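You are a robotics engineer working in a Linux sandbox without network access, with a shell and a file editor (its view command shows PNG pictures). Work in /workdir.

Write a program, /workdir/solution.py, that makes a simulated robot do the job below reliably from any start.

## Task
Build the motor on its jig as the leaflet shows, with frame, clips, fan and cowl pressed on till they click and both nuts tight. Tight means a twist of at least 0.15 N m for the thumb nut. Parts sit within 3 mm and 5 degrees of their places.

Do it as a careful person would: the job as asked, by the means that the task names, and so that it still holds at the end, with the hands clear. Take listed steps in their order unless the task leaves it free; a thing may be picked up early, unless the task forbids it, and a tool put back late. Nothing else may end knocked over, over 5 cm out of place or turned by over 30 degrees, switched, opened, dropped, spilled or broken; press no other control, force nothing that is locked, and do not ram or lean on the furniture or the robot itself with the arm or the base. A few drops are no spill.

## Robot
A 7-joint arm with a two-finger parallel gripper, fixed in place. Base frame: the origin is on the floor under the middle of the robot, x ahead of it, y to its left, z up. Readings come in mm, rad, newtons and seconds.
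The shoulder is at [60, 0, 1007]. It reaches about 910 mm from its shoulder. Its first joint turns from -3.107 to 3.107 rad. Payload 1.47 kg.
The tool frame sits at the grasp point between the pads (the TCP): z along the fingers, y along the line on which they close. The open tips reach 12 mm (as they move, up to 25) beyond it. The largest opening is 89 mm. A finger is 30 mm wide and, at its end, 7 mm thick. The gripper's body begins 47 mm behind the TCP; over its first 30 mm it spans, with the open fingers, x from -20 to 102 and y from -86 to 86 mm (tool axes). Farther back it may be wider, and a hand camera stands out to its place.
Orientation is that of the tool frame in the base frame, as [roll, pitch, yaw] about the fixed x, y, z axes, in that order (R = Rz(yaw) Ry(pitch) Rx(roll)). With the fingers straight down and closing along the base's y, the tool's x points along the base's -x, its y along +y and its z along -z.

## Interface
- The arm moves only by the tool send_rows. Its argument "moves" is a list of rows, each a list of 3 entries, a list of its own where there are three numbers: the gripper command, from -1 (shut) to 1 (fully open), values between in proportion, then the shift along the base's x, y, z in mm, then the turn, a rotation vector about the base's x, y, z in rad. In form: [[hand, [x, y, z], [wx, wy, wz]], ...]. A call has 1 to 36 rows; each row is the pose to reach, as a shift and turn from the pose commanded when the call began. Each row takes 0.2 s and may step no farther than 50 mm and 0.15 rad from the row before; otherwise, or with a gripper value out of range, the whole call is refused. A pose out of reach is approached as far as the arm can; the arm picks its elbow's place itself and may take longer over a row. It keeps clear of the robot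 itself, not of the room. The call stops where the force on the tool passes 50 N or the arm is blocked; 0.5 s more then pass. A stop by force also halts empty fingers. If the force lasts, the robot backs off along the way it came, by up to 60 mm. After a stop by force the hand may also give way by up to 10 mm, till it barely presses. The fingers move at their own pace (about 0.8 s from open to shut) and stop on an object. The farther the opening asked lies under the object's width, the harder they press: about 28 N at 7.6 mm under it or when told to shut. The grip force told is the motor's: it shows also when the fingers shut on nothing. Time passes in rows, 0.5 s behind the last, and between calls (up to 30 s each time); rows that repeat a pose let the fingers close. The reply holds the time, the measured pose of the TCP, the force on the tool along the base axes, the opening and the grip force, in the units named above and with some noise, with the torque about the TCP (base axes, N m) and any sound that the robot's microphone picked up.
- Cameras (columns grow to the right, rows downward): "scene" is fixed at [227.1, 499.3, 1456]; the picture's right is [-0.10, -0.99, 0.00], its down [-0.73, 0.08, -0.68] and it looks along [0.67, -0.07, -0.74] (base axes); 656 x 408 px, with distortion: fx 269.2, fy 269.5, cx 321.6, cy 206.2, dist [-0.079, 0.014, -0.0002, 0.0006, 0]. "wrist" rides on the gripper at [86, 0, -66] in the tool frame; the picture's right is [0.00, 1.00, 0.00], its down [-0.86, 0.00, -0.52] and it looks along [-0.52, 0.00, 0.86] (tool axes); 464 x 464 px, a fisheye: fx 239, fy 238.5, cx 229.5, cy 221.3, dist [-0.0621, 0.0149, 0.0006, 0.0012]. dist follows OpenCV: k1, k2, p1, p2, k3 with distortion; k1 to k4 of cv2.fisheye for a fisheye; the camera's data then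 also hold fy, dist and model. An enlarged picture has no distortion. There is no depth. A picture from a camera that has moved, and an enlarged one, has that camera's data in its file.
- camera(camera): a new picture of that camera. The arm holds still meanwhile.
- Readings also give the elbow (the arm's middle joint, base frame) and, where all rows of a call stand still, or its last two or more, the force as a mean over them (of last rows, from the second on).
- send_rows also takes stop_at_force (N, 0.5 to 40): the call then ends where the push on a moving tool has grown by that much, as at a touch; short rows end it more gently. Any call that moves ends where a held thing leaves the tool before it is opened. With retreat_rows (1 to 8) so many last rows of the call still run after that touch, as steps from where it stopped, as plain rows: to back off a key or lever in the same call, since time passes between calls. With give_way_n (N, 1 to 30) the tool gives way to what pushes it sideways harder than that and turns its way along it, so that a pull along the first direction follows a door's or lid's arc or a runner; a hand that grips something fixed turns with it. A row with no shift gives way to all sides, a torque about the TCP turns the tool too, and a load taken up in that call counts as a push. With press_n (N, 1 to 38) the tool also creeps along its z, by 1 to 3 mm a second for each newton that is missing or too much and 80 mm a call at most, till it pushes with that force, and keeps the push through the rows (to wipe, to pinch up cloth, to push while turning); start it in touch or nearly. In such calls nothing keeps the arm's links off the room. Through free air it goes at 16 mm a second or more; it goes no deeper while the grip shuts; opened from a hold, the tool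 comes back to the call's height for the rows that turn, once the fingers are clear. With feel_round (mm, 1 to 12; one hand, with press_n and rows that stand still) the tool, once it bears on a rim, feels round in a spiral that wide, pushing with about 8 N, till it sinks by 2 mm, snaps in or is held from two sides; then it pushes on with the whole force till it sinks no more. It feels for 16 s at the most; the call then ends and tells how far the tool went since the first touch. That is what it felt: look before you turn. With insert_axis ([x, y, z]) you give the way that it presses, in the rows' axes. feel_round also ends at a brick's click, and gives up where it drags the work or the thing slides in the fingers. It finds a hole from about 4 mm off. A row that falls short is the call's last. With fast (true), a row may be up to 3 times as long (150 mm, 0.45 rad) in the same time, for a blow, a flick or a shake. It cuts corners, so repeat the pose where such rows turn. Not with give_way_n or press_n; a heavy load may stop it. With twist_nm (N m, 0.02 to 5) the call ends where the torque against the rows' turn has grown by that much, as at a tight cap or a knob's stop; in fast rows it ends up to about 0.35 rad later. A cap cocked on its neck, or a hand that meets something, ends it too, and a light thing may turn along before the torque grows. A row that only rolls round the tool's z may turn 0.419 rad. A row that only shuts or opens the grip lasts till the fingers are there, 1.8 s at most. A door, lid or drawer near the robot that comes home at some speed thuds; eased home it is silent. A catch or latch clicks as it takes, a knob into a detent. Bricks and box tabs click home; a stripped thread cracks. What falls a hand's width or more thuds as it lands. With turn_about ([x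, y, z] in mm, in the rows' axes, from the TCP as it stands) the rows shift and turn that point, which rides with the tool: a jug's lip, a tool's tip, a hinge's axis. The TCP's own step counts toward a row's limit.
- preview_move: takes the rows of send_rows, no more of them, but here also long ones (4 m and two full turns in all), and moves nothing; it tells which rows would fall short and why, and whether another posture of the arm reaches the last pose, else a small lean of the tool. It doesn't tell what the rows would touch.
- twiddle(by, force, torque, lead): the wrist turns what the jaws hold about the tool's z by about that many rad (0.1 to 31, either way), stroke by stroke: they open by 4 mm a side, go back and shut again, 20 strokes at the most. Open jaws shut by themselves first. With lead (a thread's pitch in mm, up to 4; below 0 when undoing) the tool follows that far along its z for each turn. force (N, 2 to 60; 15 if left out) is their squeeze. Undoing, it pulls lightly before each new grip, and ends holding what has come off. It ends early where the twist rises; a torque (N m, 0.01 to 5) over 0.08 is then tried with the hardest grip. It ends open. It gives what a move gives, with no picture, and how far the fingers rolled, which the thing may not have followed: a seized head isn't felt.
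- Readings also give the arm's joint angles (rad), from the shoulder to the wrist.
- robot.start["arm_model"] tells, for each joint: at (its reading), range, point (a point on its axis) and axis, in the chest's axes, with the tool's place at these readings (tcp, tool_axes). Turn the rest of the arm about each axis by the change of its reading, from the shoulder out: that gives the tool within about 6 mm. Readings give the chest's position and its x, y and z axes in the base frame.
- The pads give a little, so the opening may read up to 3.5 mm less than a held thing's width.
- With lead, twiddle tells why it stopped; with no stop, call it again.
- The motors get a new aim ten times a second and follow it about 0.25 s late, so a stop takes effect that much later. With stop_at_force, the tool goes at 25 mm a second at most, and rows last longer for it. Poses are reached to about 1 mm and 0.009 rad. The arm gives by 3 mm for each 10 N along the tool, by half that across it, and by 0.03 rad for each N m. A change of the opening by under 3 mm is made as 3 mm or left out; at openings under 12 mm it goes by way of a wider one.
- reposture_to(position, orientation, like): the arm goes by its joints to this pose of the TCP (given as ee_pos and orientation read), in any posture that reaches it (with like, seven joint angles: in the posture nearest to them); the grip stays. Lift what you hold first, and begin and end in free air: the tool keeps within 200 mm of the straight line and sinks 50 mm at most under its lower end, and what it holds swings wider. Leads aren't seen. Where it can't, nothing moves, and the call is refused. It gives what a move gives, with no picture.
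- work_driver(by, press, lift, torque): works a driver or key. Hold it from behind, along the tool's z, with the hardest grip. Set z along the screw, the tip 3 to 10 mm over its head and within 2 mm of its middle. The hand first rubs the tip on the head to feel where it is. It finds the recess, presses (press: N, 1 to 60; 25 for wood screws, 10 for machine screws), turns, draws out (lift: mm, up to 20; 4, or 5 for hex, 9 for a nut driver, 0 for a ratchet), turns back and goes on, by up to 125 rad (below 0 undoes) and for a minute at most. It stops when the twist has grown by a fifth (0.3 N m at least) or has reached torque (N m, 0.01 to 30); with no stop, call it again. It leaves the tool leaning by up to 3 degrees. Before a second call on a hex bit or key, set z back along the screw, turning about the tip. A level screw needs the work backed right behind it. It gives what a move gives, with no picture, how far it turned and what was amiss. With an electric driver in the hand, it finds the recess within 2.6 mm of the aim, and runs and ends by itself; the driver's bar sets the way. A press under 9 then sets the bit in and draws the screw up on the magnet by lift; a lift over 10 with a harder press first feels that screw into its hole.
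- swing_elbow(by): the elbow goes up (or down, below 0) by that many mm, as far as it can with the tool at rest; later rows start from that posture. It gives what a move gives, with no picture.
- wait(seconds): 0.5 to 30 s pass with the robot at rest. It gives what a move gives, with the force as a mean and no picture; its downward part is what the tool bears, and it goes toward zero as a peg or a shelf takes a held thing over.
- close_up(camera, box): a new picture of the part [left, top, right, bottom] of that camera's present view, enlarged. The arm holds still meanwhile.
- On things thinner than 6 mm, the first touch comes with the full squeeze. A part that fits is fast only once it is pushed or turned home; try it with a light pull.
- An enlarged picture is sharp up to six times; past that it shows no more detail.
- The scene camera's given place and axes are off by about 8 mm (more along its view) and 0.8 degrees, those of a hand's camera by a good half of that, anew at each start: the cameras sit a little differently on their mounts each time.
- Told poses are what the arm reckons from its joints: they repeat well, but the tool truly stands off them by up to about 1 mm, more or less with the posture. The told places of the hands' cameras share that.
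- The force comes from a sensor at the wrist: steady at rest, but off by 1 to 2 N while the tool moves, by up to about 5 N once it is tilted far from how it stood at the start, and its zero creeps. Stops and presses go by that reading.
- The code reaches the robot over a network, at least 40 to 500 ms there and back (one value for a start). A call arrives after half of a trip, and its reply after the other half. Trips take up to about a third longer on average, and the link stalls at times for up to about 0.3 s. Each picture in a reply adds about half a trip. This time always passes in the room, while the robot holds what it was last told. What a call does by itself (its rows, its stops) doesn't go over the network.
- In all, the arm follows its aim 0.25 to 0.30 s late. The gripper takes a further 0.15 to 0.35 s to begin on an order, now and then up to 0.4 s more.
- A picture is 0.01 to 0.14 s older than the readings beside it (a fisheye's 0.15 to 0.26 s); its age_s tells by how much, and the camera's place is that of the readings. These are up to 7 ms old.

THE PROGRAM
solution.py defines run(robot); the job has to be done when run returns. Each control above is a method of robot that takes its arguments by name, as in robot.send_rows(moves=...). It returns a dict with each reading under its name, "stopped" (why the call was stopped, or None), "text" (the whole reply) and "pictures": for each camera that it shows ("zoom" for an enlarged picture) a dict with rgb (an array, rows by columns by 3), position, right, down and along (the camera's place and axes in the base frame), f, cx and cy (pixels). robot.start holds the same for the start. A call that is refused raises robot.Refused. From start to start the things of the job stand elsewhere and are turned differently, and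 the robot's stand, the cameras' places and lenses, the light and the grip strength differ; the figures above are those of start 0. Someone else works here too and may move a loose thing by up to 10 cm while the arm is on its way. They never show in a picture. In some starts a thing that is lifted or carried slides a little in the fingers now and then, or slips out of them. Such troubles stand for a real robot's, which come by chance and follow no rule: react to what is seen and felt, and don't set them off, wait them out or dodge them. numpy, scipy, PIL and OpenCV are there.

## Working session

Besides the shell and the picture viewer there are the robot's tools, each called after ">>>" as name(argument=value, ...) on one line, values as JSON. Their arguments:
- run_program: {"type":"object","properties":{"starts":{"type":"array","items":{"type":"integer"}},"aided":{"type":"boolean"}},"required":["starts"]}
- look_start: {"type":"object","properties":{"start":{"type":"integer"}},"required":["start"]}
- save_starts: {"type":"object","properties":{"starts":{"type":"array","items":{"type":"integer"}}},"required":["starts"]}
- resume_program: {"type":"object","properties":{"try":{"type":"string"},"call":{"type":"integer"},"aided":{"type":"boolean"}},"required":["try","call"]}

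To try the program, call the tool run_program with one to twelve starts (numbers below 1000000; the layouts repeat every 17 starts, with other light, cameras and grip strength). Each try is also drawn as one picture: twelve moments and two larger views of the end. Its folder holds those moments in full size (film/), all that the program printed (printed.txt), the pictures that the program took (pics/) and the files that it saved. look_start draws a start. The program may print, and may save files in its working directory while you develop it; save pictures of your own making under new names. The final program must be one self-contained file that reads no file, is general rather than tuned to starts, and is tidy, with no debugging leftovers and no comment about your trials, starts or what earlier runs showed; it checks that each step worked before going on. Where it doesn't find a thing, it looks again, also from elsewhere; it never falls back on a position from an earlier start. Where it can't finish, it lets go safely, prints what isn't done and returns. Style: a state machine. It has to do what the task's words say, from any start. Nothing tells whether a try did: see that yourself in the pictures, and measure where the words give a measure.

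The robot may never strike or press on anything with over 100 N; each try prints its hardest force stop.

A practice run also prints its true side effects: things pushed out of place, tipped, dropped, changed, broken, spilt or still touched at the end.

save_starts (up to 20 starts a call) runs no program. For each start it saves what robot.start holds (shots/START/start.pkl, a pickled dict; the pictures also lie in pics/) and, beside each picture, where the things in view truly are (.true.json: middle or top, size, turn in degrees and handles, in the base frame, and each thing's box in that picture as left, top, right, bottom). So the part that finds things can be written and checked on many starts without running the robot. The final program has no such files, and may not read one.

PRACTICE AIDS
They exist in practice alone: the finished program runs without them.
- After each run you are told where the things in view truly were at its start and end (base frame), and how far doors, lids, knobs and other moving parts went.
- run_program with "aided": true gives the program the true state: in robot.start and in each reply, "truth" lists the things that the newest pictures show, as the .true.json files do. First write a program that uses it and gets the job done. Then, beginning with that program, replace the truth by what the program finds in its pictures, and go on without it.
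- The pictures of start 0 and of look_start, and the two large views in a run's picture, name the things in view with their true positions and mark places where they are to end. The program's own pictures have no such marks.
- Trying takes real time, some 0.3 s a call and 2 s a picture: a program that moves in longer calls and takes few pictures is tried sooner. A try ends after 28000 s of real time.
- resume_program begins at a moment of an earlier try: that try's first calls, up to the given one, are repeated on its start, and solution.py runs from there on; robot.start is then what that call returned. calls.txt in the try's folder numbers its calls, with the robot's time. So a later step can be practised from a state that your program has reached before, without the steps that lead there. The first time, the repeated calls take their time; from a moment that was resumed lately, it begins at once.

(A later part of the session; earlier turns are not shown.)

```bash
cd /workdir; cat src/d_hand.py src/e_steps.py
```

```text
# ----------------------------------------------------------------------------------------- motion

WIDEST = 89.0
SPARE_REACH = 8.0


def bearing_of(position):
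    """The direction of a position from the shoulder."""
    return np.arctan2(position[1], position[0] - 60)


def wrist_turn(tool):
    """About how far the wrist is turned from its middle, where the camera faces away from the shoulder."""
    return wrap(yaw_of(tool) - bearing_of(tool[:3, 3]))


def path(start, end, stride, swing):
    """Poses from start to end in a straight line; the wrist turns the way that keeps it off its stops."""
    first = bearing_of(start[:3, 3]) + wrist_turn(start)
    turn = bearing_of(end[:3, 3]) + wrist_turn(end) - first
    level = pose(yaw=-first) @ start
    lean = turn_of(pose(yaw=-first - turn) @ end @ inverse(level))
    line = end[:3, 3] - start[:3, 3]
    count = int(np.ceil(max(np.linalg.norm(line) / stride, (abs(turn) + np.linalg.norm(lean)) / swing, 1e-6)))
    poses = []
    for share in np.arange(1, count + 1) / count:
        step = pose(yaw=first + share * turn, lean=share * lean) @ level
        step[:3, 3] = start[:3, 3] + share * line
        poses.append(step)
    return poses


class Hand:
    """The tool: where it is told to be (aim), where it is (pose), what it feels, hears and sees."""

    def __init__(self, robot):
        self.robot, self.command, self.sounds, self.fell_short = robot, 1.0, [], False
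        self.read(robot.start)
        self.aim = self.pose.copy()
        self.lens = robot.start["pictures"]["wrist"]
        self.on_tool = inverse(self.pose) @ View(self.lens, self.pose, self.width).told
        self.mount, self.bias = np.eye(4), np.zeros(3)
        model = robot.start["arm_model"]
        joints = np.array(model["point"])
        self.shoulder = joints[1] + robot.start["chest position"]
        self.arm_length = np.linalg.norm(joints[3] - joints[1]) + np.linalg.norm(joints[5] - joints[3])
        wrist = (np.array(model["tcp"]) - joints[5]) @ np.array(model["tool_axes"]).T
        self.hand_length, self.wrist_offset = wrist[2], np.linalg.norm(wrist[:2])

    def read(self, reply):
        self.reply = reply
        self.pose = pose(reply["ee_pos"], lean=Rotation.from_euler("xyz", reply["orientation"]).as_rotvec())
        self.force = np.array(reply["wrist_force"])
        self.width = reply["opening"]
        self.fell_short |= "out of reach" in reply["text"]
        self.sounds += [line for line in reply["text"].splitlines() if line.startswith("heard")]
        return reply

    @property
    def position(self):
        return self.pose[:3, 3]

    @property
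    def clicked(self):
        return any("snap" in sound or "click" in sound for sound in self.sounds)

    @property
    def tangled(self):
        """Whether the arm has strayed far from its usual posture."""
        _, _, upper_roll, _, lower_roll, wrist_bend, _ = self.reply["joint angles"]
        return (self.fell_short or abs(upper_roll) > 0.8 or abs(lower_roll) > 1.4 or wrist_bend < 0.1
                or tilt_of(self.pose) < 125 * DEG)

    def rows(self, poses):
        return [[self.command, (step[:3, 3] - self.aim[:3, 3]).tolist(), turn_of(step @ inverse(self.aim)).tolist()]
                for step in poses]

    def run(self, poses, **limits):
        """Sends poses as rows. True if the arm ran through them all."""
        while poses:
            count = 1
            while count < min(len(poses), 36) and np.linalg.norm(turn_of(poses[count] @ inverse(self.aim))) < 2.8:
                count += 1
            batch, poses = poses[:count], poses[count:]
            reply = self.read(self.robot.send_rows(moves=self.rows(batch), **limits))
            self.aim = batch[-1].copy()
            if reply["stopped"] or "out of reach" in reply["text"]:
                self.aim = self.pose.copy()
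                return False
        astray = inverse(self.aim) @ self.pose
        if np.linalg.norm(astray[:3, 3]) > 2.5 or np.linalg.norm(turn_of(astray)) > 0.02:
            self.aim = self.pose.copy()
        return True

    def move(self, *targets, width=None, stride=45.0, swing=0.14, rest=0, **limits):
        """Goes through the targets in straight lines and rests for some rows. True if it got there."""
        if width is not None:
            self.command = float(np.clip(2 * width / WIDEST - 1, -1, 1))
        poses = [self.aim]
        for target in targets:
            poses += path(poses[-1], target, stride, swing)
        return self.run(poses[1:] + [poses[-1]] * rest, **limits)

    def grip(self, width):
        self.move(width=width, rest=2)

    def settle(self, target, tolerance=0.5):
        """Brings the measured pose onto the target by aiming off."""
        for _ in range(3):
            miss = target @ inverse(self.pose)
            error = (target[:3, 3] - self.position) * [1, 1, 0]
            if np.linalg.norm(error) < tolerance and np.linalg.norm(turn_of(miss)) < 0.007:
                return
            aim = pose(self.aim[:3, 3] + 0.6 * error, lean=0.6 * turn_of(miss)) @ pose(lean=turn_of(self.aim))
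            self.move(shift(z=3) @ aim, aim, rest=3)

    def spare_reach(self, tool):
        """How much the arm is short of full stretch with the tool there."""
        line = carry(tool, (0, 0, -self.hand_length)) - self.shoulder
        along = line @ tool[:3, 2]
        return self.arm_length - np.hypot(along, np.linalg.norm(line - along * tool[:3, 2]) - self.wrist_offset)

    def drawn_in(self, tool):
        """The pose, drawn towards the robot as far as the arm needs it."""
        while self.spare_reach(tool) < SPARE_REACH:
            tool = shift(*-2 * heading(bearing_of(tool[:3, 3]))) @ tool
        return tool

    def straighten(self, target):
        """Goes to the target with the elbow up and the wrist off its stops."""
        bearing = bearing_of(target[:3, 3])
        self.read(self.robot.reposture_to(
            position=target[:3, 3].tolist(), orientation=Rotation.from_matrix(target[:3, :3]).as_euler("xyz").tolist(),
            like=[bearing, 0.0, 0.0, 1.8, 0.0, 1.3, -wrist_turn(target)]))
        self.aim, self.fell_short = self.pose.copy() if self.reply["stopped"] else target.copy(), False

    def eye_at(self, position, yaw, tilt=0.0):
        """The tool's pose that puts the camera at a position."""
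        tool = tool_pose((0, 0, 0), yaw, tilt)
        return shift(*(position - carry(tool, self.on_tool[:3, 3]))) @ tool

    def learn_mount(self, sightings, frame):
        """Finds the camera's true place on the hand from traced edges of one thing, and returns that thing's pose."""
        views = [view for view, _, _ in sightings]
        terms = np.vstack([np.c_[view.reading[:3, :3], np.eye(3)[:, :2]] for view in views])
        offsets = np.concatenate([view.told[:3, 3] - view.reading[:3, 3] for view in views])
        solved = np.linalg.lstsq(terms, offsets, rcond=None)[0]
        self.on_tool[:3, 3], self.bias = solved[:3], np.r_[solved[3:], 0]
        turn = pose(lean=turn_of(self.on_tool))

        def unpack(x):
            return inverse(turn) @ pose((x[0], x[1], 0), lean=x[2:5] / 200) @ turn, frame @ pose(x[5:8], x[8] / 100)

        def errors(x):
            mount, place = unpack(x)
            return np.concatenate([view.correct(mount, self.bias).misfit(place, edges, trace)
                                   for view, edges, trace in sightings])

        rough = least_squares(errors, np.zeros(9), loss="soft_l1").x
        self.mount, place = unpack(least_squares(errors, rough, loss="cauchy", f_scale=0.5).x)
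        return place

    def slide_mount(self, rise):
        """Corrects the camera's place along the hand, given that things are higher by rise than it showed."""
        turn = pose(lean=turn_of(self.on_tool))
        self.mount = inverse(turn) @ shift(z=-rise) @ turn @ self.mount

    def seen(self, picture):
        view = View(picture, self.pose.copy(), self.width).correct(self.mount, self.bias)
        view.reading = self.pose.copy()
        view.tool[:3, 3] = view.told[:3, 3] - self.bias - self.pose[:3, :3] @ self.on_tool[:3, 3]
        return view

    def look_wide(self):
        return self.seen(self.robot.camera(camera="wrist")["pictures"]["wrist"])

    def look(self, points, margin=0.0):
        """A close-up that takes in the points, with a margin around them."""
        local = carry(inverse(self.pose @ self.on_tool @ self.mount), np.atleast_2d(points))
        pixels = lens(self.lens, local)
        extra = margin * self.lens["f"] / np.linalg.norm(local, axis=1, keepdims=True)
        low, high = (pixels - extra).min(0), (pixels + extra).max(0)
        size = np.array(self.lens["rgb"].shape[1::-1])
        half = np.clip((high - low).max() / 2, size.min() / 12, size.min() / 3)
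        middle = np.clip((low + high) / 2, half, size - half)
        corners = [int(round(value)) for value in (*(middle - half), *(middle + half))]
        return self.seen(self.robot.close_up(camera="wrist", box=corners)["pictures"]["zoom"])


# ------------------------------------------------------------------------------------- the leaflet

@dataclass
class Step:
    """A part, its seat in the jig's frame, and how it is handled. Heights on the part count from its foot."""
    shape: Shape
    seat: np.ndarray
    span: float             # its width between the pads
    tips: float             # the height of the finger tips on it
    entry: float            # how far above its seat it begins to go in
    guide: Shape            # the thing to aim by
    side: float = 0.0       # where the camera stands when it goes in: 0 on the studs' line, PI / 2 behind the jig
    grip: tuple = (0, 0)    # the middle of the pads in its own x and y
    swivel: float = 0.0     # how far the fingers may be turned from square to it
    short: float = 0.0      # how far above its seat the fingers have to let go
    pusher: float = 0.0     # the opening at which the finger tips bear on its top
    clicks: bool = False

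    @property
    def near(self):
        """How far above its seat it may stop and still be surely in."""
        return self.short + max(4.0 if self.clicks else 2.0, 0.12 * self.entry)

    def hold(self, turn, tilt):
        """The tool's pose in the part's frame."""
        yaw = self.side - yaw_of(self.seat) + turn
        return tool_pose((*self.grip, self.tips + 3), yaw, tilt) @ shift(z=3 - tip_reach(self.span))


def both(make):
    return [make(pose()), make(pose(yaw=PI))]


STEPS = [
    Step(DRIVE_SHIELD, shift(), 58, 1, 10, JIG, pusher=30),
    Step(BEARING, shift(z=8), 26, 3, 6.5, DRIVE_SHIELD, short=4.3, pusher=10),
    Step(FRAME, shift(z=10), 58, 46, 14, DRIVE_SHIELD, pusher=46, clicks=True),
    *both(lambda turn: Step(MAGNET, turn @ shift(z=14), 13.2, 39, 56, FRAME, grip=(0, 17.8), short=18)),
    Step(ARMATURE, shift(z=-20), 20, 94, 90, FRAME),
    Step(BRUSH_PLATE, shift(z=70), 58, -1, 56, FRAME, swivel=20 * DEG, pusher=36),
    *both(lambda turn: Step(BRUSH, turn @ shift(0, 18, 76), 10, 7, 14, BRUSH_PLATE, PI / 2, (0, 8.5))),
    *both(lambda turn: Step(CLIP, turn @ shift(0, 20.5, 76), 19, 4, 14, BRUSH_PLATE, PI / 2, (0, 3), clicks=True)),
    *both(lambda turn: Step(SLEEVE, turn @ shift(STUD, 0, 76), 15, 3, 44, BRUSH_PLATE, pusher=9)),
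    Step(BEARING, shift(z=96), 26, 1, 30, ARMATURE, PI / 2, pusher=14),
    Step(FAN_SHIELD, shift(z=96), 58, 1, 30, BRUSH_PLATE, pusher=30),
    *both(lambda turn: Step(NUT, turn @ shift(STUD, 0, 108), 23, 2, 12, FAN_SHIELD, short=6)),
    Step(FAN, shift(z=110), 45, 4, 16, ARMATURE, pusher=11, clicks=True),
    Step(COWL, shift(z=108), 57.6, 3, 18, FAN_SHIELD, pusher=44, clicks=True)]


# ---------------------------------------------------------------------------- ways to take a part

@dataclass
class Grasp:
    """A way to take a part: its pose counted as the hold needs it, the tool's pose in its frame, the pads' span.

    With a rest, the part is only set down again, turned like that, and falls by drop as the fingers open.
    """
    cost: float
    pose: np.ndarray
    hold: np.ndarray
    span: float
    rest: np.ndarray = None
    drop: float = 0.0

    @property
    def tool(self):
        return self.pose @ self.hold


def fitting_grasps(step, part, floor, jig, reachable):
    """The holds with which the part can go straight onto the motor. The fingers stay above floor."""
    twins = np.arange(0, 2 * PI, part.shape.period or 15 * DEG)
    turns = {0.0, step.swivel, -step.swivel} | ({PI} if part.shape.period == 2 * PI else set())
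    for flip, twin, turn in product(part.shape.flips, twins, turns):
        frame = part.pose @ flip @ pose(yaw=twin)
        lowest = max(floor, frame[2, 3] + step.tips - 1) if step.short else floor
        for tilt in np.arange(0, 37, 2) * DEG if tilt_of(frame) < 32 * DEG else ():
            hold = step.hold(turn, tilt)
            if reachable(frame @ hold):
                shallower = max(lowest - underside(frame @ hold, step.span), 0)
                cost = tilt / DEG + shallower ** 2 + strain(jig @ step.seat @ hold)
                yield Grasp(cost, frame, shift(z=shallower) @ hold, step.span)
                break


def strain(tool):
    """A cost for how far the wrist has to turn."""
    twist = abs(wrist_turn(tool))
    return 1.5 * twist + 100 * max(twist - 140 * DEG, 0)


def contact(points):
    """How the pads would meet points given in the frame of the finger tips: the middle, the span and the length."""
    x, y, z = points[(abs(points[:, 0]) < 15) & (points[:, 2] < 0)].T
    firm = (abs(x) < 14) & (z < -1.2)
    patches = [np.c_[x, y, z][firm & (side > side.max(initial=-99) - 0.2)] for side in (y, -y)]
    if min(map(len, patches)) < 3:
        return None
    first, second = (patch.mean(0) for patch in patches)
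    if np.linalg.norm((first - second)[::2]) > 2.5:
        return None
    return (first + second) / 2, np.ptp(y), min(np.linalg.norm(np.ptp(patch, axis=0)) for patch in patches)


def turning_grasps(part, floor):
    """The holds from above with which the part, however it lies, can be set down again, upright if possible."""
    shape = part.shape
    for flip, side, tilt in product(shape.flips, range(4), np.arange(-120, 211, 5) * DEG):
        frame = part.pose @ flip
        round_here = shape is FRAME and tilt_of(frame) > PI / 4 or not shape.period
        yaw = side * PI / 2 + round_here * np.arctan2(frame[2, 1], frame[2, 0])
        tips = frame @ tool_pose(shape.centre, yaw, tilt)
        if tips[2, 2] > -0.85:
            continue
        tips[2, 3] = max(tips[2, 3] - 8, floor + tips[2, 3] - underside(tips @ shift(z=-tip_reach(20)), 20))
        points, forward = carry(inverse(tips) @ frame, shape.skin), heading(yaw_of(tips))
        for along in np.arange(-36, 37, 2.0):
            found = contact(points - along * forward @ tips[:3, :3])
            if found is None or found[1] > WIDEST - 12:
                continue
            middle, span, length = found
            pads = shift(*along * forward) @ tips @ shift(y=middle[1])
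            tool = pads @ shift(z=-tip_reach(span))
            hold = inverse(frame) @ shift(z=max(floor - underside(tool, span), 0)) @ tool
            lever = np.linalg.norm(carry(pads, middle * [1, 0, 1]) - carry(frame, shape.centre))
            cost = 30 + max(12 - length, 0) + lever * len(shape.skin) / 6000 / length
            for quarters in (-1, 0, 1, 2):
                slant = tilt - quarters * PI / 2
                if -31 * DEG < slant < 81 * DEG and clearance(hold, span + 10, shape.cloud) > 1.5:
                    rest = leaning(y=90 * quarters) @ pose(yaw=-yaw)
                    drop = max(carry(rest, shape.cloud)[:, 2].min() - underside(rest @ hold, span), 0)
                    detour = 0 if quarters == 0 else 25 if slant > PI / 4 else 60
                    effort = detour + 1.5 * drop + 0.3 * drop ** 2 + 0.05 * abs(slant) / DEG
                    yield Grasp(cost + effort, frame, hold, span, rest, drop)
```

```bash
cd /workdir; cat src/f_job.py | sed -n 1,340p
```

```text
# ---------------------------------------------------------------------------------- state machine

JIG_HEIGHT = 34.0       # of its boss over the bench
BACK_AREA = np.array([[(x, y, -JIG_HEIGHT) for y in range(176, 280, 4)] for x in range(-240, 251, 10)], float)
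OUTLOOKS = np.array([(x, y * turn - 30, -JIG_HEIGHT) for x, turn in ((345, 1), (115, -1), (-115, 1), (-345, -1))
                     for y in (-120, 0, 120)])
WORK_AREA = np.array([(x, y, -JIG_HEIGHT) for x in range(-380, 381, 20) for y in range(-120, 131, 20)])
NUT_TORQUE = 0.22       # N m
CRAMPED = 260           # the cost of a grasp above which the part is better pushed to where there is room
MOST_SETBACKS = 16      # in one step


class Job:
    """Each state is a method that returns the next state."""

    def __init__(self, robot):
        self.hand = Hand(robot)
        self.jig = self.palette = None
        self.loose, self.built, self.holders = [], [], []
        self.leaflet = None                         # points on it
        self.first_sights = []                      # for each outlook, the bench's plan before any part was moved
        self.first_places = []                      # the parts as they stood then
        self.part = self.last_seen = None           # the part in work, and the place to look for it
        self.grasp = self.held = None               # how it is taken, and its pose in the tool's frame
        self.goal = None                            # the part's seat as measured
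        self.push = None                            # the tool's first and last pose for pushing it out of a corner
        self.misses = []                            # the tool's poses at which the fingers failed to get it
        self.presses = self.setbacks = 0
        self.trouble = ""

    @property
    def step(self):
        return STEPS[len(self.built)]

    @property
    def bench(self):
        return self.jig.pose[2, 3] - JIG_HEIGHT

    @property
    def motor(self):
        return [self.jig, *self.built]

    @property
    def top(self):
        """The height of the motor's top so far."""
        return max(thing.pose[2, 3] + thing.shape.height for thing in self.motor)

    def unwind(self):
        """Lifts the hand high, draws it in and brings the arm back to its usual posture."""
        hand, bearing = self.hand, bearing_of(self.hand.position)
        home = tool_pose([60, 0, self.bench + 360] + 430 * heading(bearing), bearing)
        high = hand.drawn_in(shift(z=max(self.bench + 230 - hand.aim[2, 3], 0)) @ hand.aim)
        hand.move(high, shift(*(home - high)[:3, 3]) @ high, stride=30)
        hand.straighten(home)

    def travel(self, target, **how):
        """Goes up, across over everything in the way, and down to the target."""
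        hand = self.hand
        for _ in range(2):
            if hand.tangled:
                self.unwind()
            top = max(hand.aim[2, 3], target[2, 3], self.bench + 215)
            ways = [hand.drawn_in(shift(z=top - end[2, 3]) @ end) for end in (hand.aim, target)]
            if hand.move(*ways, target, **how):
                return
            if not hand.fell_short:
                break
        raise Trouble("the arm was held up on its way")

    def obstacles(self, but=None):
        """Points on everything that stands on the bench."""
        clouds = [thing.cloud for thing in self.motor + self.loose + self.holders if thing is not but]
        return np.vstack(clouds + [self.leaflet])

    def place_leaflet(self, plans):
        """Takes the leaflet as a wall that leans back from where the plans cease to show bare bench behind the jig."""
        bare = np.zeros(BACK_AREA.shape[:2], bool)
        for plan in plans:
            bare |= plan.bare(carry(self.jig.pose, BACK_AREA))
        depths = minimum_filter1d(np.maximum(np.cumprod(bare, axis=1).sum(1) - 2, 0), 3)
        feet = BACK_AREA[np.arange(len(depths)), depths]
        self.leaflet = carry(self.jig.pose, np.vstack([feet + [0, 0.25 * z, z] for z in range(0, 300, 10)]))

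    def ferry(self, *targets, doubt=0.0):
        """Carries the part gently through the targets, and no higher than the things on the way call for.

        It may hang out of its known place in the fingers by as much as doubt.
        """
        hand, shape, points = self.hand, self.step.shape, self.obstacles()
        cloud = carry(self.held, shape.cloud)

        def lowest(tool):
            tool = shift(z=self.bench + 25 - min(carry(tool, cloud)[:, 2].min(), underside(tool, hand.width))) @ tool
            near, load = points[np.linalg.norm(points[:, :2] - tool[:2, 3], axis=1) < 320], carry(tool, cloud)
            beneath = near[cKDTree(load[:, :2]).query(near[:, :2], distance_upper_bound=14 + doubt)[0] < np.inf]
            tool = shift(z=max(beneath[:, 2].max(initial=0) + 8 - load[:, 2].min(), 0)) @ tool
            while clearance(tool, hand.width, near) < 6:
                tool = shift(z=6) @ tool
            return tool[2, 3] + doubt

        poses = [hand.aim]
        for target in targets:
            poses += path(poses[-1], target, 16, 0.1)
        heights = maximum_filter1d([lowest(tool) for tool in poses], 3)
        ways = [hand.drawn_in(shift(z=height - tool[2, 3]) @ tool) for tool, height in zip(poses, heights)]
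        if not hand.move(*ways, targets[-1], stride=20, rest=4):
            raise Trouble(f"the {shape.name} was lost or held up on the way")

    # ------------------------------------------------------------------------- getting its bearings

    def find_jig(self):
        """Looks around ahead of the robot for the jig, at any height that a bench may have."""
        hand = self.hand
        high = max(hand.position[2], 1080.0)
        hand.move(shift(z=high - hand.position[2]) @ hand.aim, width=WIDEST)
        for bearing in np.array([25, 0, 50, -25, -50]) * DEG:
            hand.straighten(tool_pose([60, 0, high] + 430 * heading(bearing), bearing))
            hand.move(rest=2)
            view = hand.look_wide()
            guesses = []
            for drop in 250 * 1.05 ** np.arange(17):
                plan = Plan(view, pose(view.eye - [0, 0, drop]), drop, 3.0)
                guesses += plan.search(JIG, 25, yaws_of(JIG, 3.0), count=2)
            guesses.sort(key=lambda guess: -guess.score)
            fits = [fit([view], guess, (5, 5, 15, 0.003, 0.003, 0.2), reach=4) for guess in guesses[:6]]
            for guess in sorted(fits, key=lambda guess: -guess.score)[:2]:
                if guess.score > 0.5:
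                    eye = guess.pose[:3, 3] + [0, 0, 300]
                    hand.move(hand.eye_at(eye, bearing_of(eye)), rest=2)
                    self.jig = self.jig_in(hand.look(guess.pose[:3, 3], 130), guess, 25)
                    if self.jig.score > 0.6:
                        if self.jig.pose[:3, 1] @ heading(bearing_of(eye)) < 0:
                            self.jig.pose = self.jig.pose @ pose(yaw=PI)
                        return self.calibrate
        raise Trouble("the jig is nowhere to be seen")

    @staticmethod
    def jig_in(view, guess, doubt):
        """The jig as one view shows it, within doubt of the guess."""
        near = seek(view, guess, (doubt, doubt, doubt, 0, 0, 0.15 * doubt * DEG), step=doubt / 10)
        return fit([view], near, (5, 5, 8, 0.01, 0.01, 0.1), reach=3)

    def calibrate(self):
        """Views the jig from all round to learn how the camera sits on the hand and how it renders colours."""
        hand, centre = self.hand, self.jig.pose[:3, 3]
        sightings = []
        for turn, slant, distance in ((110, 25, 240), (40, 40, 230), (-30, 10, 250), (-110, 35, 230), (-60, 42, 200),
                                      (10, 20, 200)):
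            yaw = bearing_of(centre) + turn * DEG
            eye = centre + distance * (np.sin(slant * DEG) * heading(yaw) + [0, 0, np.cos(slant * DEG)])
            self.travel(hand.eye_at(eye, yaw), rest=4)
            view = hand.look(carry(self.jig.pose, JIG.rims[:, :3]), 8)
            jig = self.jig_in(view, self.jig, 14)
            if jig.score > 0.5:
                edges = view.edges_of(jig)
                sightings.append((view, edges, view.trace(jig.pose, edges, 2.5)))
        if len(sightings) < 4:
            raise Trouble("the jig does not show clearly enough to calibrate the camera")
        self.jig.pose = hand.learn_mount(sightings, upright(self.jig.pose))

        def tint(spots):
            return np.median(np.vstack([view.tints(carry(self.jig.pose, spots), [self.jig]) for view, _, _ in sightings]), 0)

        self.palette = Palette(tint(JIG.spots(-25, -5)), tint(JIG.spots(8, 20) - [0, 0, 9]))
        return self.touch_jig

    def touch_jig(self):
        """Feels for the jig's height, which tells how far along the hand the camera sits."""
        hand, boss = self.hand, self.jig.pose[:3, 3]
        self.travel(tool_pose(boss + [0, 0, 45], yaw_of(self.jig.pose)), width=30)
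        if hand.move(shift(z=-35) @ hand.aim, stride=3, stop_at_force=3):
            raise Trouble("the jig is not at the height where it was seen")
        rise = hand.position[2] - tip_reach(hand.width) - boss[2]
        hand.slide_mount(rise)
        self.jig.pose = shift(z=rise) @ self.jig.pose
        self.place_leaflet([])
        return self.survey

    # ----------------------------------------------------------------------------- finding the parts

    def overlook(self, spot, height, margin, aside=0.0):
        """A view down on a spot and a margin round it, from a height over the bench."""
        hand, bearing, points = self.hand, bearing_of(spot), self.obstacles()
        eye, tilt = np.r_[spot[:2], self.bench + height] + 60 * heading(bearing) + aside * heading(bearing + PI / 2), 0.0
        while (hand.spare_reach(hand.eye_at(eye, bearing, tilt)) < 2 * SPARE_REACH
               or clearance(hand.eye_at(eye, bearing, tilt), WIDEST, points) < 15):
            eye, tilt = eye - 15 * heading(bearing), tilt + 3 * DEG
        self.travel(hand.eye_at(eye, bearing, tilt), width=WIDEST, rest=3)
        return hand.look(spot, margin)

    def survey(self):
        """Searches the whole bench for standing parts whose places are not known, each time from elsewhere."""
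        missing = [step.shape for step in STEPS[len(self.built):]]
        for thing in self.loose:
            missing.remove(thing.shape)
        aside = 35 * bool(self.first_sights) * heading(2.4 * self.setbacks)
        finds, plans = [], []
        for spot in carry(self.jig.pose, OUTLOOKS) + aside:
            view = self.overlook(spot, 370, 150)
            finds += candidates(view, spot, 200, self.palette, dict.fromkeys(missing))
            plans.append(Plan(view, pose(spot), 240, 1.5, self.palette))
        found = sort_out(finds, missing, self.motor + self.loose)
        self.loose += found
        self.holders += [Thing(HOLDERS[thing.shape], pose((*thing.pose[:2, 3], self.bench), yaw_of(self.jig.pose)))
                         for thing in found if thing.shape in STORED]
        if not self.first_sights:
            self.first_sights, self.first_places = plans, [replace(thing) for thing in found]
            self.last_seen = self.jig.middle
            self.place_leaflet(plans)
        return self.choose

    def search(self):
        """Looks for the part wherever the bench has changed, beginning near where it last was."""
        shape, tried = self.step.shape, []
        for first in sorted(self.first_sights, key=lambda plan: gap(plan.frame, pose(self.last_seen))):
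            plan = Plan(self.overlook(first.frame[:3, 3], 370, 150), first.frame, 240, 1.5, self.palette)
            for spot in plan.newcomers(first, self.first_places, self.built + self.loose, self.holders, shape):
                if all(np.linalg.norm(spot - other) > 0.4 * shape.size + 5 for other in tried):
                    tried.append(spot)
                    if self.examine(spot):
                        return self.choose
        return self.survey

    def examine(self, spot):
        """Takes a close look at a spot from two sides. If the part is there, it is noted among the loose ones."""
        shape = self.step.shape
        views = [self.overlook(spot, 290, 1.3 * shape.size + 18, aside) for aside in (0, 110 * (-1) ** self.setbacks)]
        others = [thing for thing in self.motor + self.loose if gap(thing.pose, pose(spot)) < 220]
        thing = identify(views, shape, spot, others)
        painted = max(self.palette.share(view, thing, others) for view in views) > 0.15
        if (thing.score < (0.38 if painted and shape not in (BRUSH, SLEEVE) else 0.55) or not (painted or shape is BEARING)
                or any(other.holds(thing.cloud, -1.0).mean() > 0.03 for other in others)
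                or any(other.holds(thing.cloud, -2.0).mean() > 0.3 for other in self.holders)):
            return False
        thing.pose = min((thing.pose @ flip for flip in shape.flips), key=tilt_of)
        if tilt_of(thing.pose) < 3 * DEG:
            thing.pose, thing.stray = upright(thing.pose), False
        if abs(thing.bottom - self.bench) < 2:
            thing.pose = shift(z=self.bench - thing.bottom) @ thing.pose
        self.loose.append(thing)
        return True

    # --------------------------------------------------------------------------------- taking a part

    def reachable(self, tool):
        return self.hand.spare_reach(tool) > SPARE_REACH

    def stored(self, part):
        return not part.stray and abs(part.bottom - self.bench - STORED.get(part.shape, -99)) < 2

    def plan_grasp(self, part):
        """The best way to take a part: for the motor if that can be done, or else to set it down in a better way."""
        stored = self.stored(part)
        floor, points = part.bottom - 9 * stored, self.obstacles(part)
        points = points[(points[:, 2] > floor + 1) & (np.linalg.norm((points - part.middle)[:, :2], axis=1) < 260)]
        points = points[~part.holds(points, 1.0)]

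        def best_of(grasps, best):
            for grasp in sorted(grasps, key=lambda grasp: grasp.cost):
                if grasp.cost < best.cost and self.reachable(grasp.tool):
                    room = clearance(grasp.tool, grasp.span + 12, points)
                    if room < -12:
                        continue
                    grasp.cost += (strain(grasp.tool) + 2 * max(8 - room, 0) + 25 * max(-room, 0) + 40 * (1 - part.score)
                                   + 25 * sum(alike(grasp.tool, miss) for miss in self.misses) ** 2)
                    best = min(best, grasp, key=lambda grasp: grasp.cost)
            return best

        best = best_of(fitting_grasps(self.step, part, floor, self.jig.pose, self.reachable), Grasp(np.inf, None, None, 0))
        return best if stored or best.cost < 60 else best_of(turning_grasps(part, floor), best)

    def choose(self):
        """Picks the handiest of the loose parts that the step calls for."""
        plans = [(self.plan_grasp(thing), thing) for thing in self.loose if thing.shape is self.step.shape]
        if not plans or self.setbacks > MOST_SETBACKS:
            raise Trouble(f"no {self.step.shape.name} is to be had")
        self.grasp, self.part = min(plans, key=lambda plan: plan[0].cost)
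        self.last_seen = self.part.middle
        self.push = self.way_out() if self.grasp.cost > CRAMPED and not self.stored(self.part) else None
        if self.push:
            return self.nudge
        if self.grasp.hold is None:
            raise Trouble(f"the fingers cannot get at the {self.step.shape.name}")
        self.part.pose = self.grasp.pose
        return self.approach

    def way_out(self):
        """The tool's first and last pose for a push that gives the part the most room, if there is one."""
        part, cloud, points = self.part, self.part.cloud, thinned(self.obstacles(self.part), 3)
        points = points[np.linalg.norm((points - part.middle)[:, :2], axis=1) < 260]
        beside, rolls = cKDTree(points[:, :2]), abs(part.pose[2, 2]) < 0.5 and not part.shape.period

        def merit(yaw):
            way = heading(yaw)
            x, y, _ = carry(inverse(self.jig.pose), part.middle + 50 * way)
            jammed = max(part.holds(points - length * way, -0.5).sum() for length in range(5, 51, 5))
            return (min(beside.query((cloud + 50 * way)[:, :2])[0].min(), 40) - max(abs(x) - 380, -120 - y, 0)
                    - 15 * rolls * (1 - abs(part.pose[:3, 2] @ way)) - 0.5 * jammed)

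        for worth, yaw in sorted(((merit(yaw), yaw) for yaw in np.arange(0, 360, 15) * DEG), reverse=True):
            way, heights = heading(yaw), np.arange(self.bench + 2, cloud[:, 2].max() - 4, 4)
            ahead = cloud[abs((cloud - part.middle) @ heading(yaw + PI / 2)) < 19]
            behind = part.middle + (((ahead - part.middle) @ way).min() - 20) * way
            for height, tilt, quarters in product(heights if worth > -15 else (), (0, 30 * DEG), (1, 3, 0, 2)):
                start = tool_pose(behind, yaw + quarters * PI / 2, tilt) @ shift(z=-tip_reach(0))
                tools = [shift(*length * way[:2], height - underside(start, 0)) @ start for length in (0, 20, 40, 60)]
                if strain(start) < 10 and clearance(tools[0], 0, cloud) > 1 and all(
                        self.reachable(tool) and clearance(tool, 0, points) > 1 for tool in tools):
                    return tools[0], tools[-1]
        return None

    def nudge(self):
        """Pushes the part out of a corner with the shut fingers."""
        hand, (start, end) = self.hand, self.push
        back = shift(z=self.bench - self.part.cloud[:, 2].max() - 20)
        self.travel(start @ back, width=0, rest=2)
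        if hand.move(start, stride=5, stop_at_force=5):
            hand.move(end, stride=3, stop_at_force=12)
        hand.move(shift(*(start - end)[:3, 3] / 12) @ hand.aim, hand.aim @ back, stride=10)
        self.loose.remove(self.part)
        self.setbacks += 1
        return self.search

    @property
    def hover(self):
        """The tool's pose on the part, drawn back until the finger tips are clear of it."""
        hold = self.grasp.hold
        return hold @ shift(z=carry(inverse(hold), self.step.shape.cloud)[:, 2].min() - tip_reach(self.grasp.span) - 14)

    def approach(self):
        """Hovers over the part and measures it from there."""
        hand, part = self.hand, self.part
        self.travel(hand.drawn_in(part.pose @ self.hover), width=self.grasp.span + 12, rest=4)
        for _ in range(2):
            seen = locate(hand.look(part.bounds, 8), part, 6)
            if seen.score < (0.4 if part.stray else max(0.7 - 0.02 * self.setbacks, 0.55)):
                raise Trouble(f"the {part.shape.name} is not where it was")
            moved, part.pose = gap(seen.pose, part.pose), seen.pose if part.stray else upright(seen.pose)
            hand.settle(part.pose @ self.hover, 0.8)
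            if moved < 3:
```

```bash
cd /workdir; cat src/f_job.py | sed -n 341,670p
```

```text
                break
        return self.pick

    def pick(self):
        """Goes down on the part, grips it and lifts it."""
        hand, part, grasp = self.hand, self.part, self.grasp
        grasp.pose = part.pose
        self.misses.append(grasp.tool)
        hand.move(shift(*(grasp.tool[:3, 3] - hand.position)) @ hand.aim, stride=5, rest=2, stop_at_force=6)
        if np.linalg.norm(hand.position - grasp.tool[:3, 3]) > 2.5:
            raise Trouble(f"the fingers met something on their way to the {part.shape.name}")
        hand.grip(0)
        if abs(hand.width - grasp.span) > (1.5 + 0.1 * self.setbacks if grasp.rest is None else 4):
            raise Trouble(f"the fingers did not close on the {part.shape.name}")
        self.held = shift(y=-(inverse(hand.pose) @ grasp.tool)[1, 3]) @ inverse(hand.pose) @ part.pose
        self.loose.remove(part)
        if grasp.rest is None:
            self.misses.pop()
        if not hand.move(shift(z=45 if part.shape is ARMATURE else 15) @ hand.aim, stride=8):
            raise Trouble(f"the {part.shape.name} did not come up with the fingers")
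        return self.bring if grasp.rest is None else self.set_down

    def free_place(self):
        """A pose on the bench for the held part in its new rest, where the hand has room now and to take it again.

        The armature can only be stood up in its stand.
        """
        hand, shape, grasp, points = self.hand, self.step.shape, self.grasp, thinned(self.obstacles(), 6)
        lying = shift(*-carry(grasp.rest, shape.centre)[:2], -carry(grasp.rest, shape.cloud)[:, 2].min()) @ grasp.rest
        stands, steep = tilt_of(grasp.rest) < PI / 4, tilt_of(grasp.rest @ grasp.hold) < 135 * DEG
        spots = carry(self.jig.pose, WORK_AREA)
        if shape is ARMATURE and stands:
            spots = np.array([carry(thing.pose, (0, 0, STORED[shape]))
                              for thing in self.holders if thing.shape is HOLDERS[shape]])
        room = cKDTree(points[:, :2]).query(spots[:, :2])[0] - shape.radius
        costs = (np.maximum(70 - room, 0) + 0.1 * abs(np.linalg.norm(spots - hand.shoulder, axis=1) - 600)
                 + 0.05 * np.linalg.norm(spots - hand.position, axis=1))
        best = np.inf, None
        costs += 30 * np.maximum(10 - room, 0) * (len(spots) > 1)
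        for cost, spot in sorted(zip(costs, spots), key=lambda entry: entry[0]):
            for turn in [turn * DEG for turn in range(-135, 136, 15) if abs(turn) >= 60 or not steep]:
                place = pose(spot, bearing_of(spot) + turn) @ lying
                tool = shift(z=grasp.drop) @ place @ grasp.hold
                over_work_area = abs(carry(inverse(self.jig.pose) @ tool, (0, 0, -200))[0]) < 430
                if cost > best[0] or not self.reachable(tool) or not (over_work_area or shape is ARMATURE):
                    continue
                towards_top = np.arctan2(place[1, 2], place[0, 2]) if abs(place[2, 2]) < 0.7 else yaw_of(tool)
                again = tool_pose(spot + [0, 0, shape.size + 10], towards_top, -20 * DEG * (not stands))
                now, later = (clearance(each, grasp.span + 12, points) for each in (tool, again))
                total = (cost + max(35 - now, 0) + 5 * abs(turn - wrist_turn(hand.pose)) + strain(again)
                         + 2 * max(12 - later, 0) + 60 * (not self.reachable(again)))
                if now > 5 and total < best[0]:
                    best = total, place
        if best[1] is None:
            raise Trouble(f"there is no room to set the {shape.name} down")
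        return best[1]

    def set_down(self):
        """Turns the part to its new rest and sets it down, to take it anew."""
        hand, shape, grasp = self.hand, self.step.shape, self.grasp
        self.goal = self.free_place()
        depth = 42 if shape is ARMATURE else 0
        over = shift(z=grasp.drop + depth + 12) @ self.goal @ inverse(self.held)
        self.ferry(tool_pose(over[:3, 3], yaw_of(over)), over)
        self.measure_held()
        start = shift(z=grasp.drop + depth + 6) @ self.goal @ inverse(self.held)
        hand.move(start, stride=10, rest=3)
        hand.settle(start, 0.8)
        hand.move(shift(z=grasp.drop - 1.5 - self.above_goal) @ hand.aim, stride=2 + depth / 20, rest=1, stop_at_force=4)
        if self.holding and self.above_goal > grasp.drop + 10:
            hand.move(rest=2, press_n=10, feel_round=5, insert_axis=[0, 0, -1])
        if not self.holding or self.above_goal > grasp.drop + 10:
            raise Trouble(f"the {shape.name} could not be set down")
        self.let_go()
        self.loose.append(Thing(shape, self.goal, stray=tilt_of(self.goal) > PI / 4))
        self.setbacks += 1
        return self.choose

    def let_go(self):
        """Opens the fingers and draws them back from the part."""
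        hand, self.held = self.hand, None
        hand.grip(self.grasp.span + 10)
        hand.move(shift(z=2) @ hand.aim @ inverse(self.grasp.hold) @ self.hover, stride=8)

    # -------------------------------------------------------------------------------- fitting a part

    @property
    def held_thing(self):
        return Thing(self.step.shape, self.hand.pose @ self.held, stray=self.grasp.rest is not None)

    @property
    def above_goal(self):
        return self.held_thing.pose[2, 3] - self.goal[2, 3]

    def measure_held(self, slide=4.0, swing=6 * DEG):
        """Measures how the part sits in the fingers, where it may have slid and swung by so much."""
        view = self.hand.look(self.held_thing.bounds, 3 + slide)
        pivot = view.tool @ shift(z=tip_reach(self.grasp.span) - 5)
        thing = self.held_thing.moved(view.tool @ self.held)
        slack = np.array([0.7, 0.4, 0.4, 0.007, 0.015, 0.02 if thing.shape.period or thing.stray else 1e-5])
        seen = fit([view], thing, slack, pivot=pivot)
        if seen.score < 0.85:
            slid = fit([view], seek(view, thing, (5, 0.8, slide, 0, swing, 0), pivot=pivot), 2 * slack, pivot=pivot)
            seen = slid if slid.score > seen.score + 0.12 else seen
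        if seen.score < (0.3 if thing.stray else 0.45):
            raise Trouble(f"the {thing.shape.name} does not show in the fingers")
        self.held = inverse(view.tool) @ seen.pose

    def base_of(self, guide):
        """The jig's frame as a thing that sits on it tells."""
        if guide is self.jig:
            return guide.pose
        base = guide.pose @ inverse(STEPS[self.built.index(guide)].seat)
        return base if guide.shape.period else pose(base[:3, 3], yaw_of(self.jig.pose))

    def bring(self):
        """Carries the part to the jig, to where the camera sees both the part and its seat, and measures them."""
        hand, step = self.hand, self.step
        guide = next(thing for thing in self.motor if thing.shape is step.guide)
        seat = self.base_of(guide) @ step.seat
        rise = max(step.entry + 14, self.top + 8 - seat[2, 3])
        aside = -45 * heading(yaw_of(seat @ inverse(self.held)))
        self.ferry(shift(*aside[:2], rise) @ seat @ inverse(self.held))
        self.measure_held()
        view = hand.look(guide.bounds, 4)
        screens = [thing for thing in self.motor if thing is not guide] + [self.held_thing]
        seen = locate(view, guide, 1.5, screens, turn=1.5 * DEG)
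        if seen.score > 0.4:
            guide.pose = pose((view.reading - view.tool + seen.pose)[:3, 3], yaw_of(seen.pose))
        self.goal = self.base_of(guide) @ step.seat
        return self.insert

    def insert(self):
        """Lowers the part into its seat, feeling round for it if need be."""
        hand, step = self.hand, self.step
        start = shift(z=step.entry + 4) @ self.goal @ inverse(self.held)
        if not hand.move(shift(z=hand.aim[2, 3] - start[2, 3]) @ start, start, stride=25, rest=3):
            raise Trouble(f"the {step.shape.name} did not get over its seat")
        hand.settle(start)
        hand.sounds.clear()
        self.presses = 0
        hand.move(shift(z=step.short - 1.5 - self.above_goal) @ hand.aim, stride=4, rest=1, stop_at_force=5)
        if self.holding and self.above_goal > step.near:
            hand.move(rest=2, press_n=10, feel_round=3, insert_axis=[0, 0, -1])
        if self.holding and step.clicks and not hand.clicked:
            hand.move(shift(z=-8 - self.above_goal) @ hand.aim, stride=1, rest=2, stop_at_force=15)
        if self.holding and (self.above_goal > step.near or gap(self.held_thing.pose, self.goal) > 5):
            raise Trouble(f"the {step.shape.name} does not go in")
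        return self.release

    def release(self):
        """Lets go and draws the fingers up."""
        hand, step = self.hand, self.step
        self.held = None
        hand.grip(self.grasp.span + 8)
        hand.move(shift(z=max(step.entry - step.short, step.shape.height - step.tips) + 12) @ hand.aim, stride=10)
        return self.press if step.clicks and not hand.clicked else self.check

    def press(self):
        """Pushes the part home with the finger tips."""
        hand, step = self.hand, self.step
        self.presses += 1
        top = step.shape.height if step.shape is ARMATURE else step.shape.face.top
        x, y, z = carry(self.goal, (*step.grip, top))
        touch = tool_pose((x, y, z + tip_reach(step.pusher)), yaw_of(self.jig.pose) + step.side)
        clear = shift(z=max(step.entry, self.top - z, step.shape.height - top) + 10) @ touch
        hand.move(shift(z=max(hand.aim[2, 3] - clear[2, 3], 0)) @ clear, clear, width=step.pusher, rest=3)
        hand.move(shift(z=-2) @ touch, stride=4, stop_at_force=4)
        for force in (24, 36) if step.clicks else (10,):
            if not hand.clicked:
                hand.move(rest=10, press_n=force)
        hand.move(shift(z=clear[2, 3] - hand.aim[2, 3]) @ hand.aim, stride=10)
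        return self.check

    def inspect(self, thing, yaw):
        """A thing on the jig as two close-ups show it, one aslant from yaw and one from straight above."""
        hand, top = self.hand, max(self.top, thing.pose[2, 3] + thing.shape.height)
        views = []
        for aside in (80, 0):
            eye = np.r_[thing.middle[:2], max(top + 105, thing.middle[2] + 130)] + aside * heading(yaw)
            tool = hand.eye_at(eye, yaw)
            hand.move(shift(z=max(tool[2, 3] - hand.aim[2, 3], 0)) @ hand.aim)
            hand.move(tool, width=WIDEST, rest=4)
            views.append(hand.look(thing.bounds, 8))
        turns = thing.shape.period > 0
        near = seek(views[1], thing, (2.4, 2.4, 0, 0, 0, 3 * DEG * turns), self.motor)
        near = seek(views[0], near, (0, 0, 8, 0, 0, 0), self.motor)
        fits = [fit(views, start, (2, 2, 3, 0.02, 0.02, 0.05 * turns + 1e-5), self.motor) for start in (thing, near)]
        return max(fits, key=lambda seen: seen.score)

    def check(self):
        """Sees whether the part sits where it belongs, from another side if need be."""
        step, name = self.step, self.step.shape.name
        for side in (0, 90, 45):
            seen = self.inspect(Thing(step.shape, self.goal), yaw_of(self.jig.pose) + side * DEG)
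            if seen.score > 0.5:
                break
        self.part, self.last_seen = seen, seen.middle
        if step.clicks and self.hand.clicked:
            self.part = seen if seen.score > 0.5 else Thing(step.shape, self.goal)
            return self.count_in
        if seen.score < 0.35:
            self.examine(self.goal[:3, 3])
            raise Trouble(f"the {name} does not show in its seat")
        if step.shape is NUT:
            return self.fasten
        if seen.pose[2, 3] - self.goal[2, 3] < 2.5 and not step.clicks:
            return self.count_in
        if self.presses < 2:
            return self.press
        self.loose.append(seen.moved(upright(seen.pose)))
        raise Trouble(f"the {name} does not go home")

    def fasten(self):
        """Grips the nut upright and runs it down its stud, stroke by stroke, until it is tight."""
        hand, step, nut = self.hand, self.step, self.part
        for _ in range(8):
            grip = tool_pose(nut.pose[:3, 3] + [0, 0, 6.5 + tip_reach(step.span)], yaw_of(self.jig.pose))
            hand.move(shift(z=max(hand.aim[2, 3] - grip[2, 3], 0)) @ grip, width=step.span + 12, rest=2)
            hand.move(grip, stride=15, rest=2)
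            hand.settle(grip)
            reply = hand.read(hand.robot.twiddle(by=16, force=20, torque=NUT_TORQUE, lead=0.9))
            hand.aim = hand.pose.copy()
            hand.grip(step.span + 12)
            view = hand.look(nut.bounds, 8)
            seen = fit([view], seek(view, nut, (0.8, 0.8, 4, 0, 0, 0), step=0.4), (0.3, 0.3, 3, 0.01, 0.01, 1e-5))
            if seen.score < 0.5:
                raise Trouble("the nut does not show on its stud")
            nut.pose = upright(seen.pose)
            if "torque asked" in reply["text"] and nut.pose[2, 3] < self.goal[2, 3] + 1.8:
                hand.move(shift(z=30) @ hand.aim, stride=10)
                return self.count_in
        raise Trouble("the nut does not get tight")

    def count_in(self):
        """Notes the part as fitted and goes on to the next step."""
        self.built.append(Thing(self.part.shape, pose((*self.part.pose[:2, 3], self.goal[2, 3]), yaw_of(self.part.pose))))
        self.part, self.misses, self.setbacks = None, [], 0
        return self.choose if len(self.built) < len(STEPS) else self.withdraw

    # ---------------------------------------------------------------------------- setbacks and ending

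    @property
    def holding(self):
        return self.held is not None and self.hand.width > self.grasp.span - 6

    def advance(self, state):
        """Runs one state and returns the next."""
        try:
            return state()
        except (Trouble, self.hand.robot.Refused) as trouble:
            self.setbacks += 1
            self.trouble = str(trouble)
            self.hand.aim = self.hand.pose.copy()
            if state == self.withdraw or self.setbacks > MOST_SETBACKS + 2:
                return None if state == self.withdraw else self.withdraw
            if self.holding and (state == self.recover or self.setbacks % 3 == 0 or self.setbacks > MOST_SETBACKS):
                return self.put_down
            if self.setbacks > MOST_SETBACKS:
                return self.withdraw
            return self.recover if self.first_sights else self.find_jig

    def recover(self):
        """Goes on with the part if the fingers still have it, or else looks for it."""
        hand = self.hand
        if self.held is not None:
            hand.grip(0)
            if hand.width > 4:
                slid, self.grasp.span = abs(hand.width - self.grasp.span) > 3, hand.width
                if slid and self.step.shape is not ARMATURE:
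                    return self.put_down
                if hand.tangled:
                    self.unwind()
                self.measure_held(0.35 * self.step.shape.height + 2, 14 * DEG)
                return self.bring if self.grasp.rest is None else self.set_down
            self.last_seen, self.held = hand.position.copy(), None
        hand.grip(hand.width + 8)
        self.loose = [thing for thing in self.loose if thing is not self.part]
        return self.choose if self.accounted_for else self.search

    @property
    def accounted_for(self):
        """Whether the places of all loose parts of this step's kind are known."""
        shape = self.step.shape
        return sum(thing.shape is shape for thing in self.loose) >= sum(s.shape is shape for s in STEPS[len(self.built):])

    def put_down(self):
        """Lowers what the fingers hold onto the nearest free spot, however it hangs in them, and lets go."""
        hand, size, points = self.hand, self.step.shape.size, thinned(self.obstacles(), 6)
        low = shift(z=self.bench + 1 - underside(hand.aim, hand.width)) @ hand.aim
        spots = np.vstack([hand.position, carry(self.jig.pose, WORK_AREA)])[:, :2]
        room = cKDTree(points[:, :2]).query(spots)[0]
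        costs = 0.05 * np.linalg.norm(spots - spots[0], axis=1) + np.maximum(size + 15 - room, 0)
        places = (pose((*spot, low[2, 3]), bearing_of(spot) - bearing_of(spots[0])) @ pose(lean=turn_of(low))
                  for spot in spots[np.argsort(costs)])
        place = next((tool for tool in places if self.reachable(tool) and clearance(tool, hand.width + 10, points) > 3), low)
        if gap(place, low) > 1:
            self.ferry(shift(z=2 * size + 10) @ place, doubt=size)
        hand.move(place, stride=4, rest=1, stop_at_force=3)
        self.let_go()
        self.last_seen = hand.position.copy()
        return self.search if self.setbacks <= MOST_SETBACKS else self.withdraw

    def withdraw(self):
        """Opens the fingers, lifts the hand clear and says what is left undone."""
        hand = self.hand
        undone = [step.shape.name for step in STEPS[len(self.built):]]
        print(f"Not done: {', '.join(undone)} ({self.trouble})." if undone else "The motor is built.")
        hand.grip(hand.width + 8)
        hand.move(shift(z=120) @ hand.aim if self.jig is None else
                  hand.drawn_in(shift(z=max(self.bench + 320 - hand.aim[2, 3], 0)) @ hand.aim), stride=25, rest=2)


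def run(robot):
    job = Job(robot)
    state = job.find_jig
    while state:
        state = job.advance(state)
```

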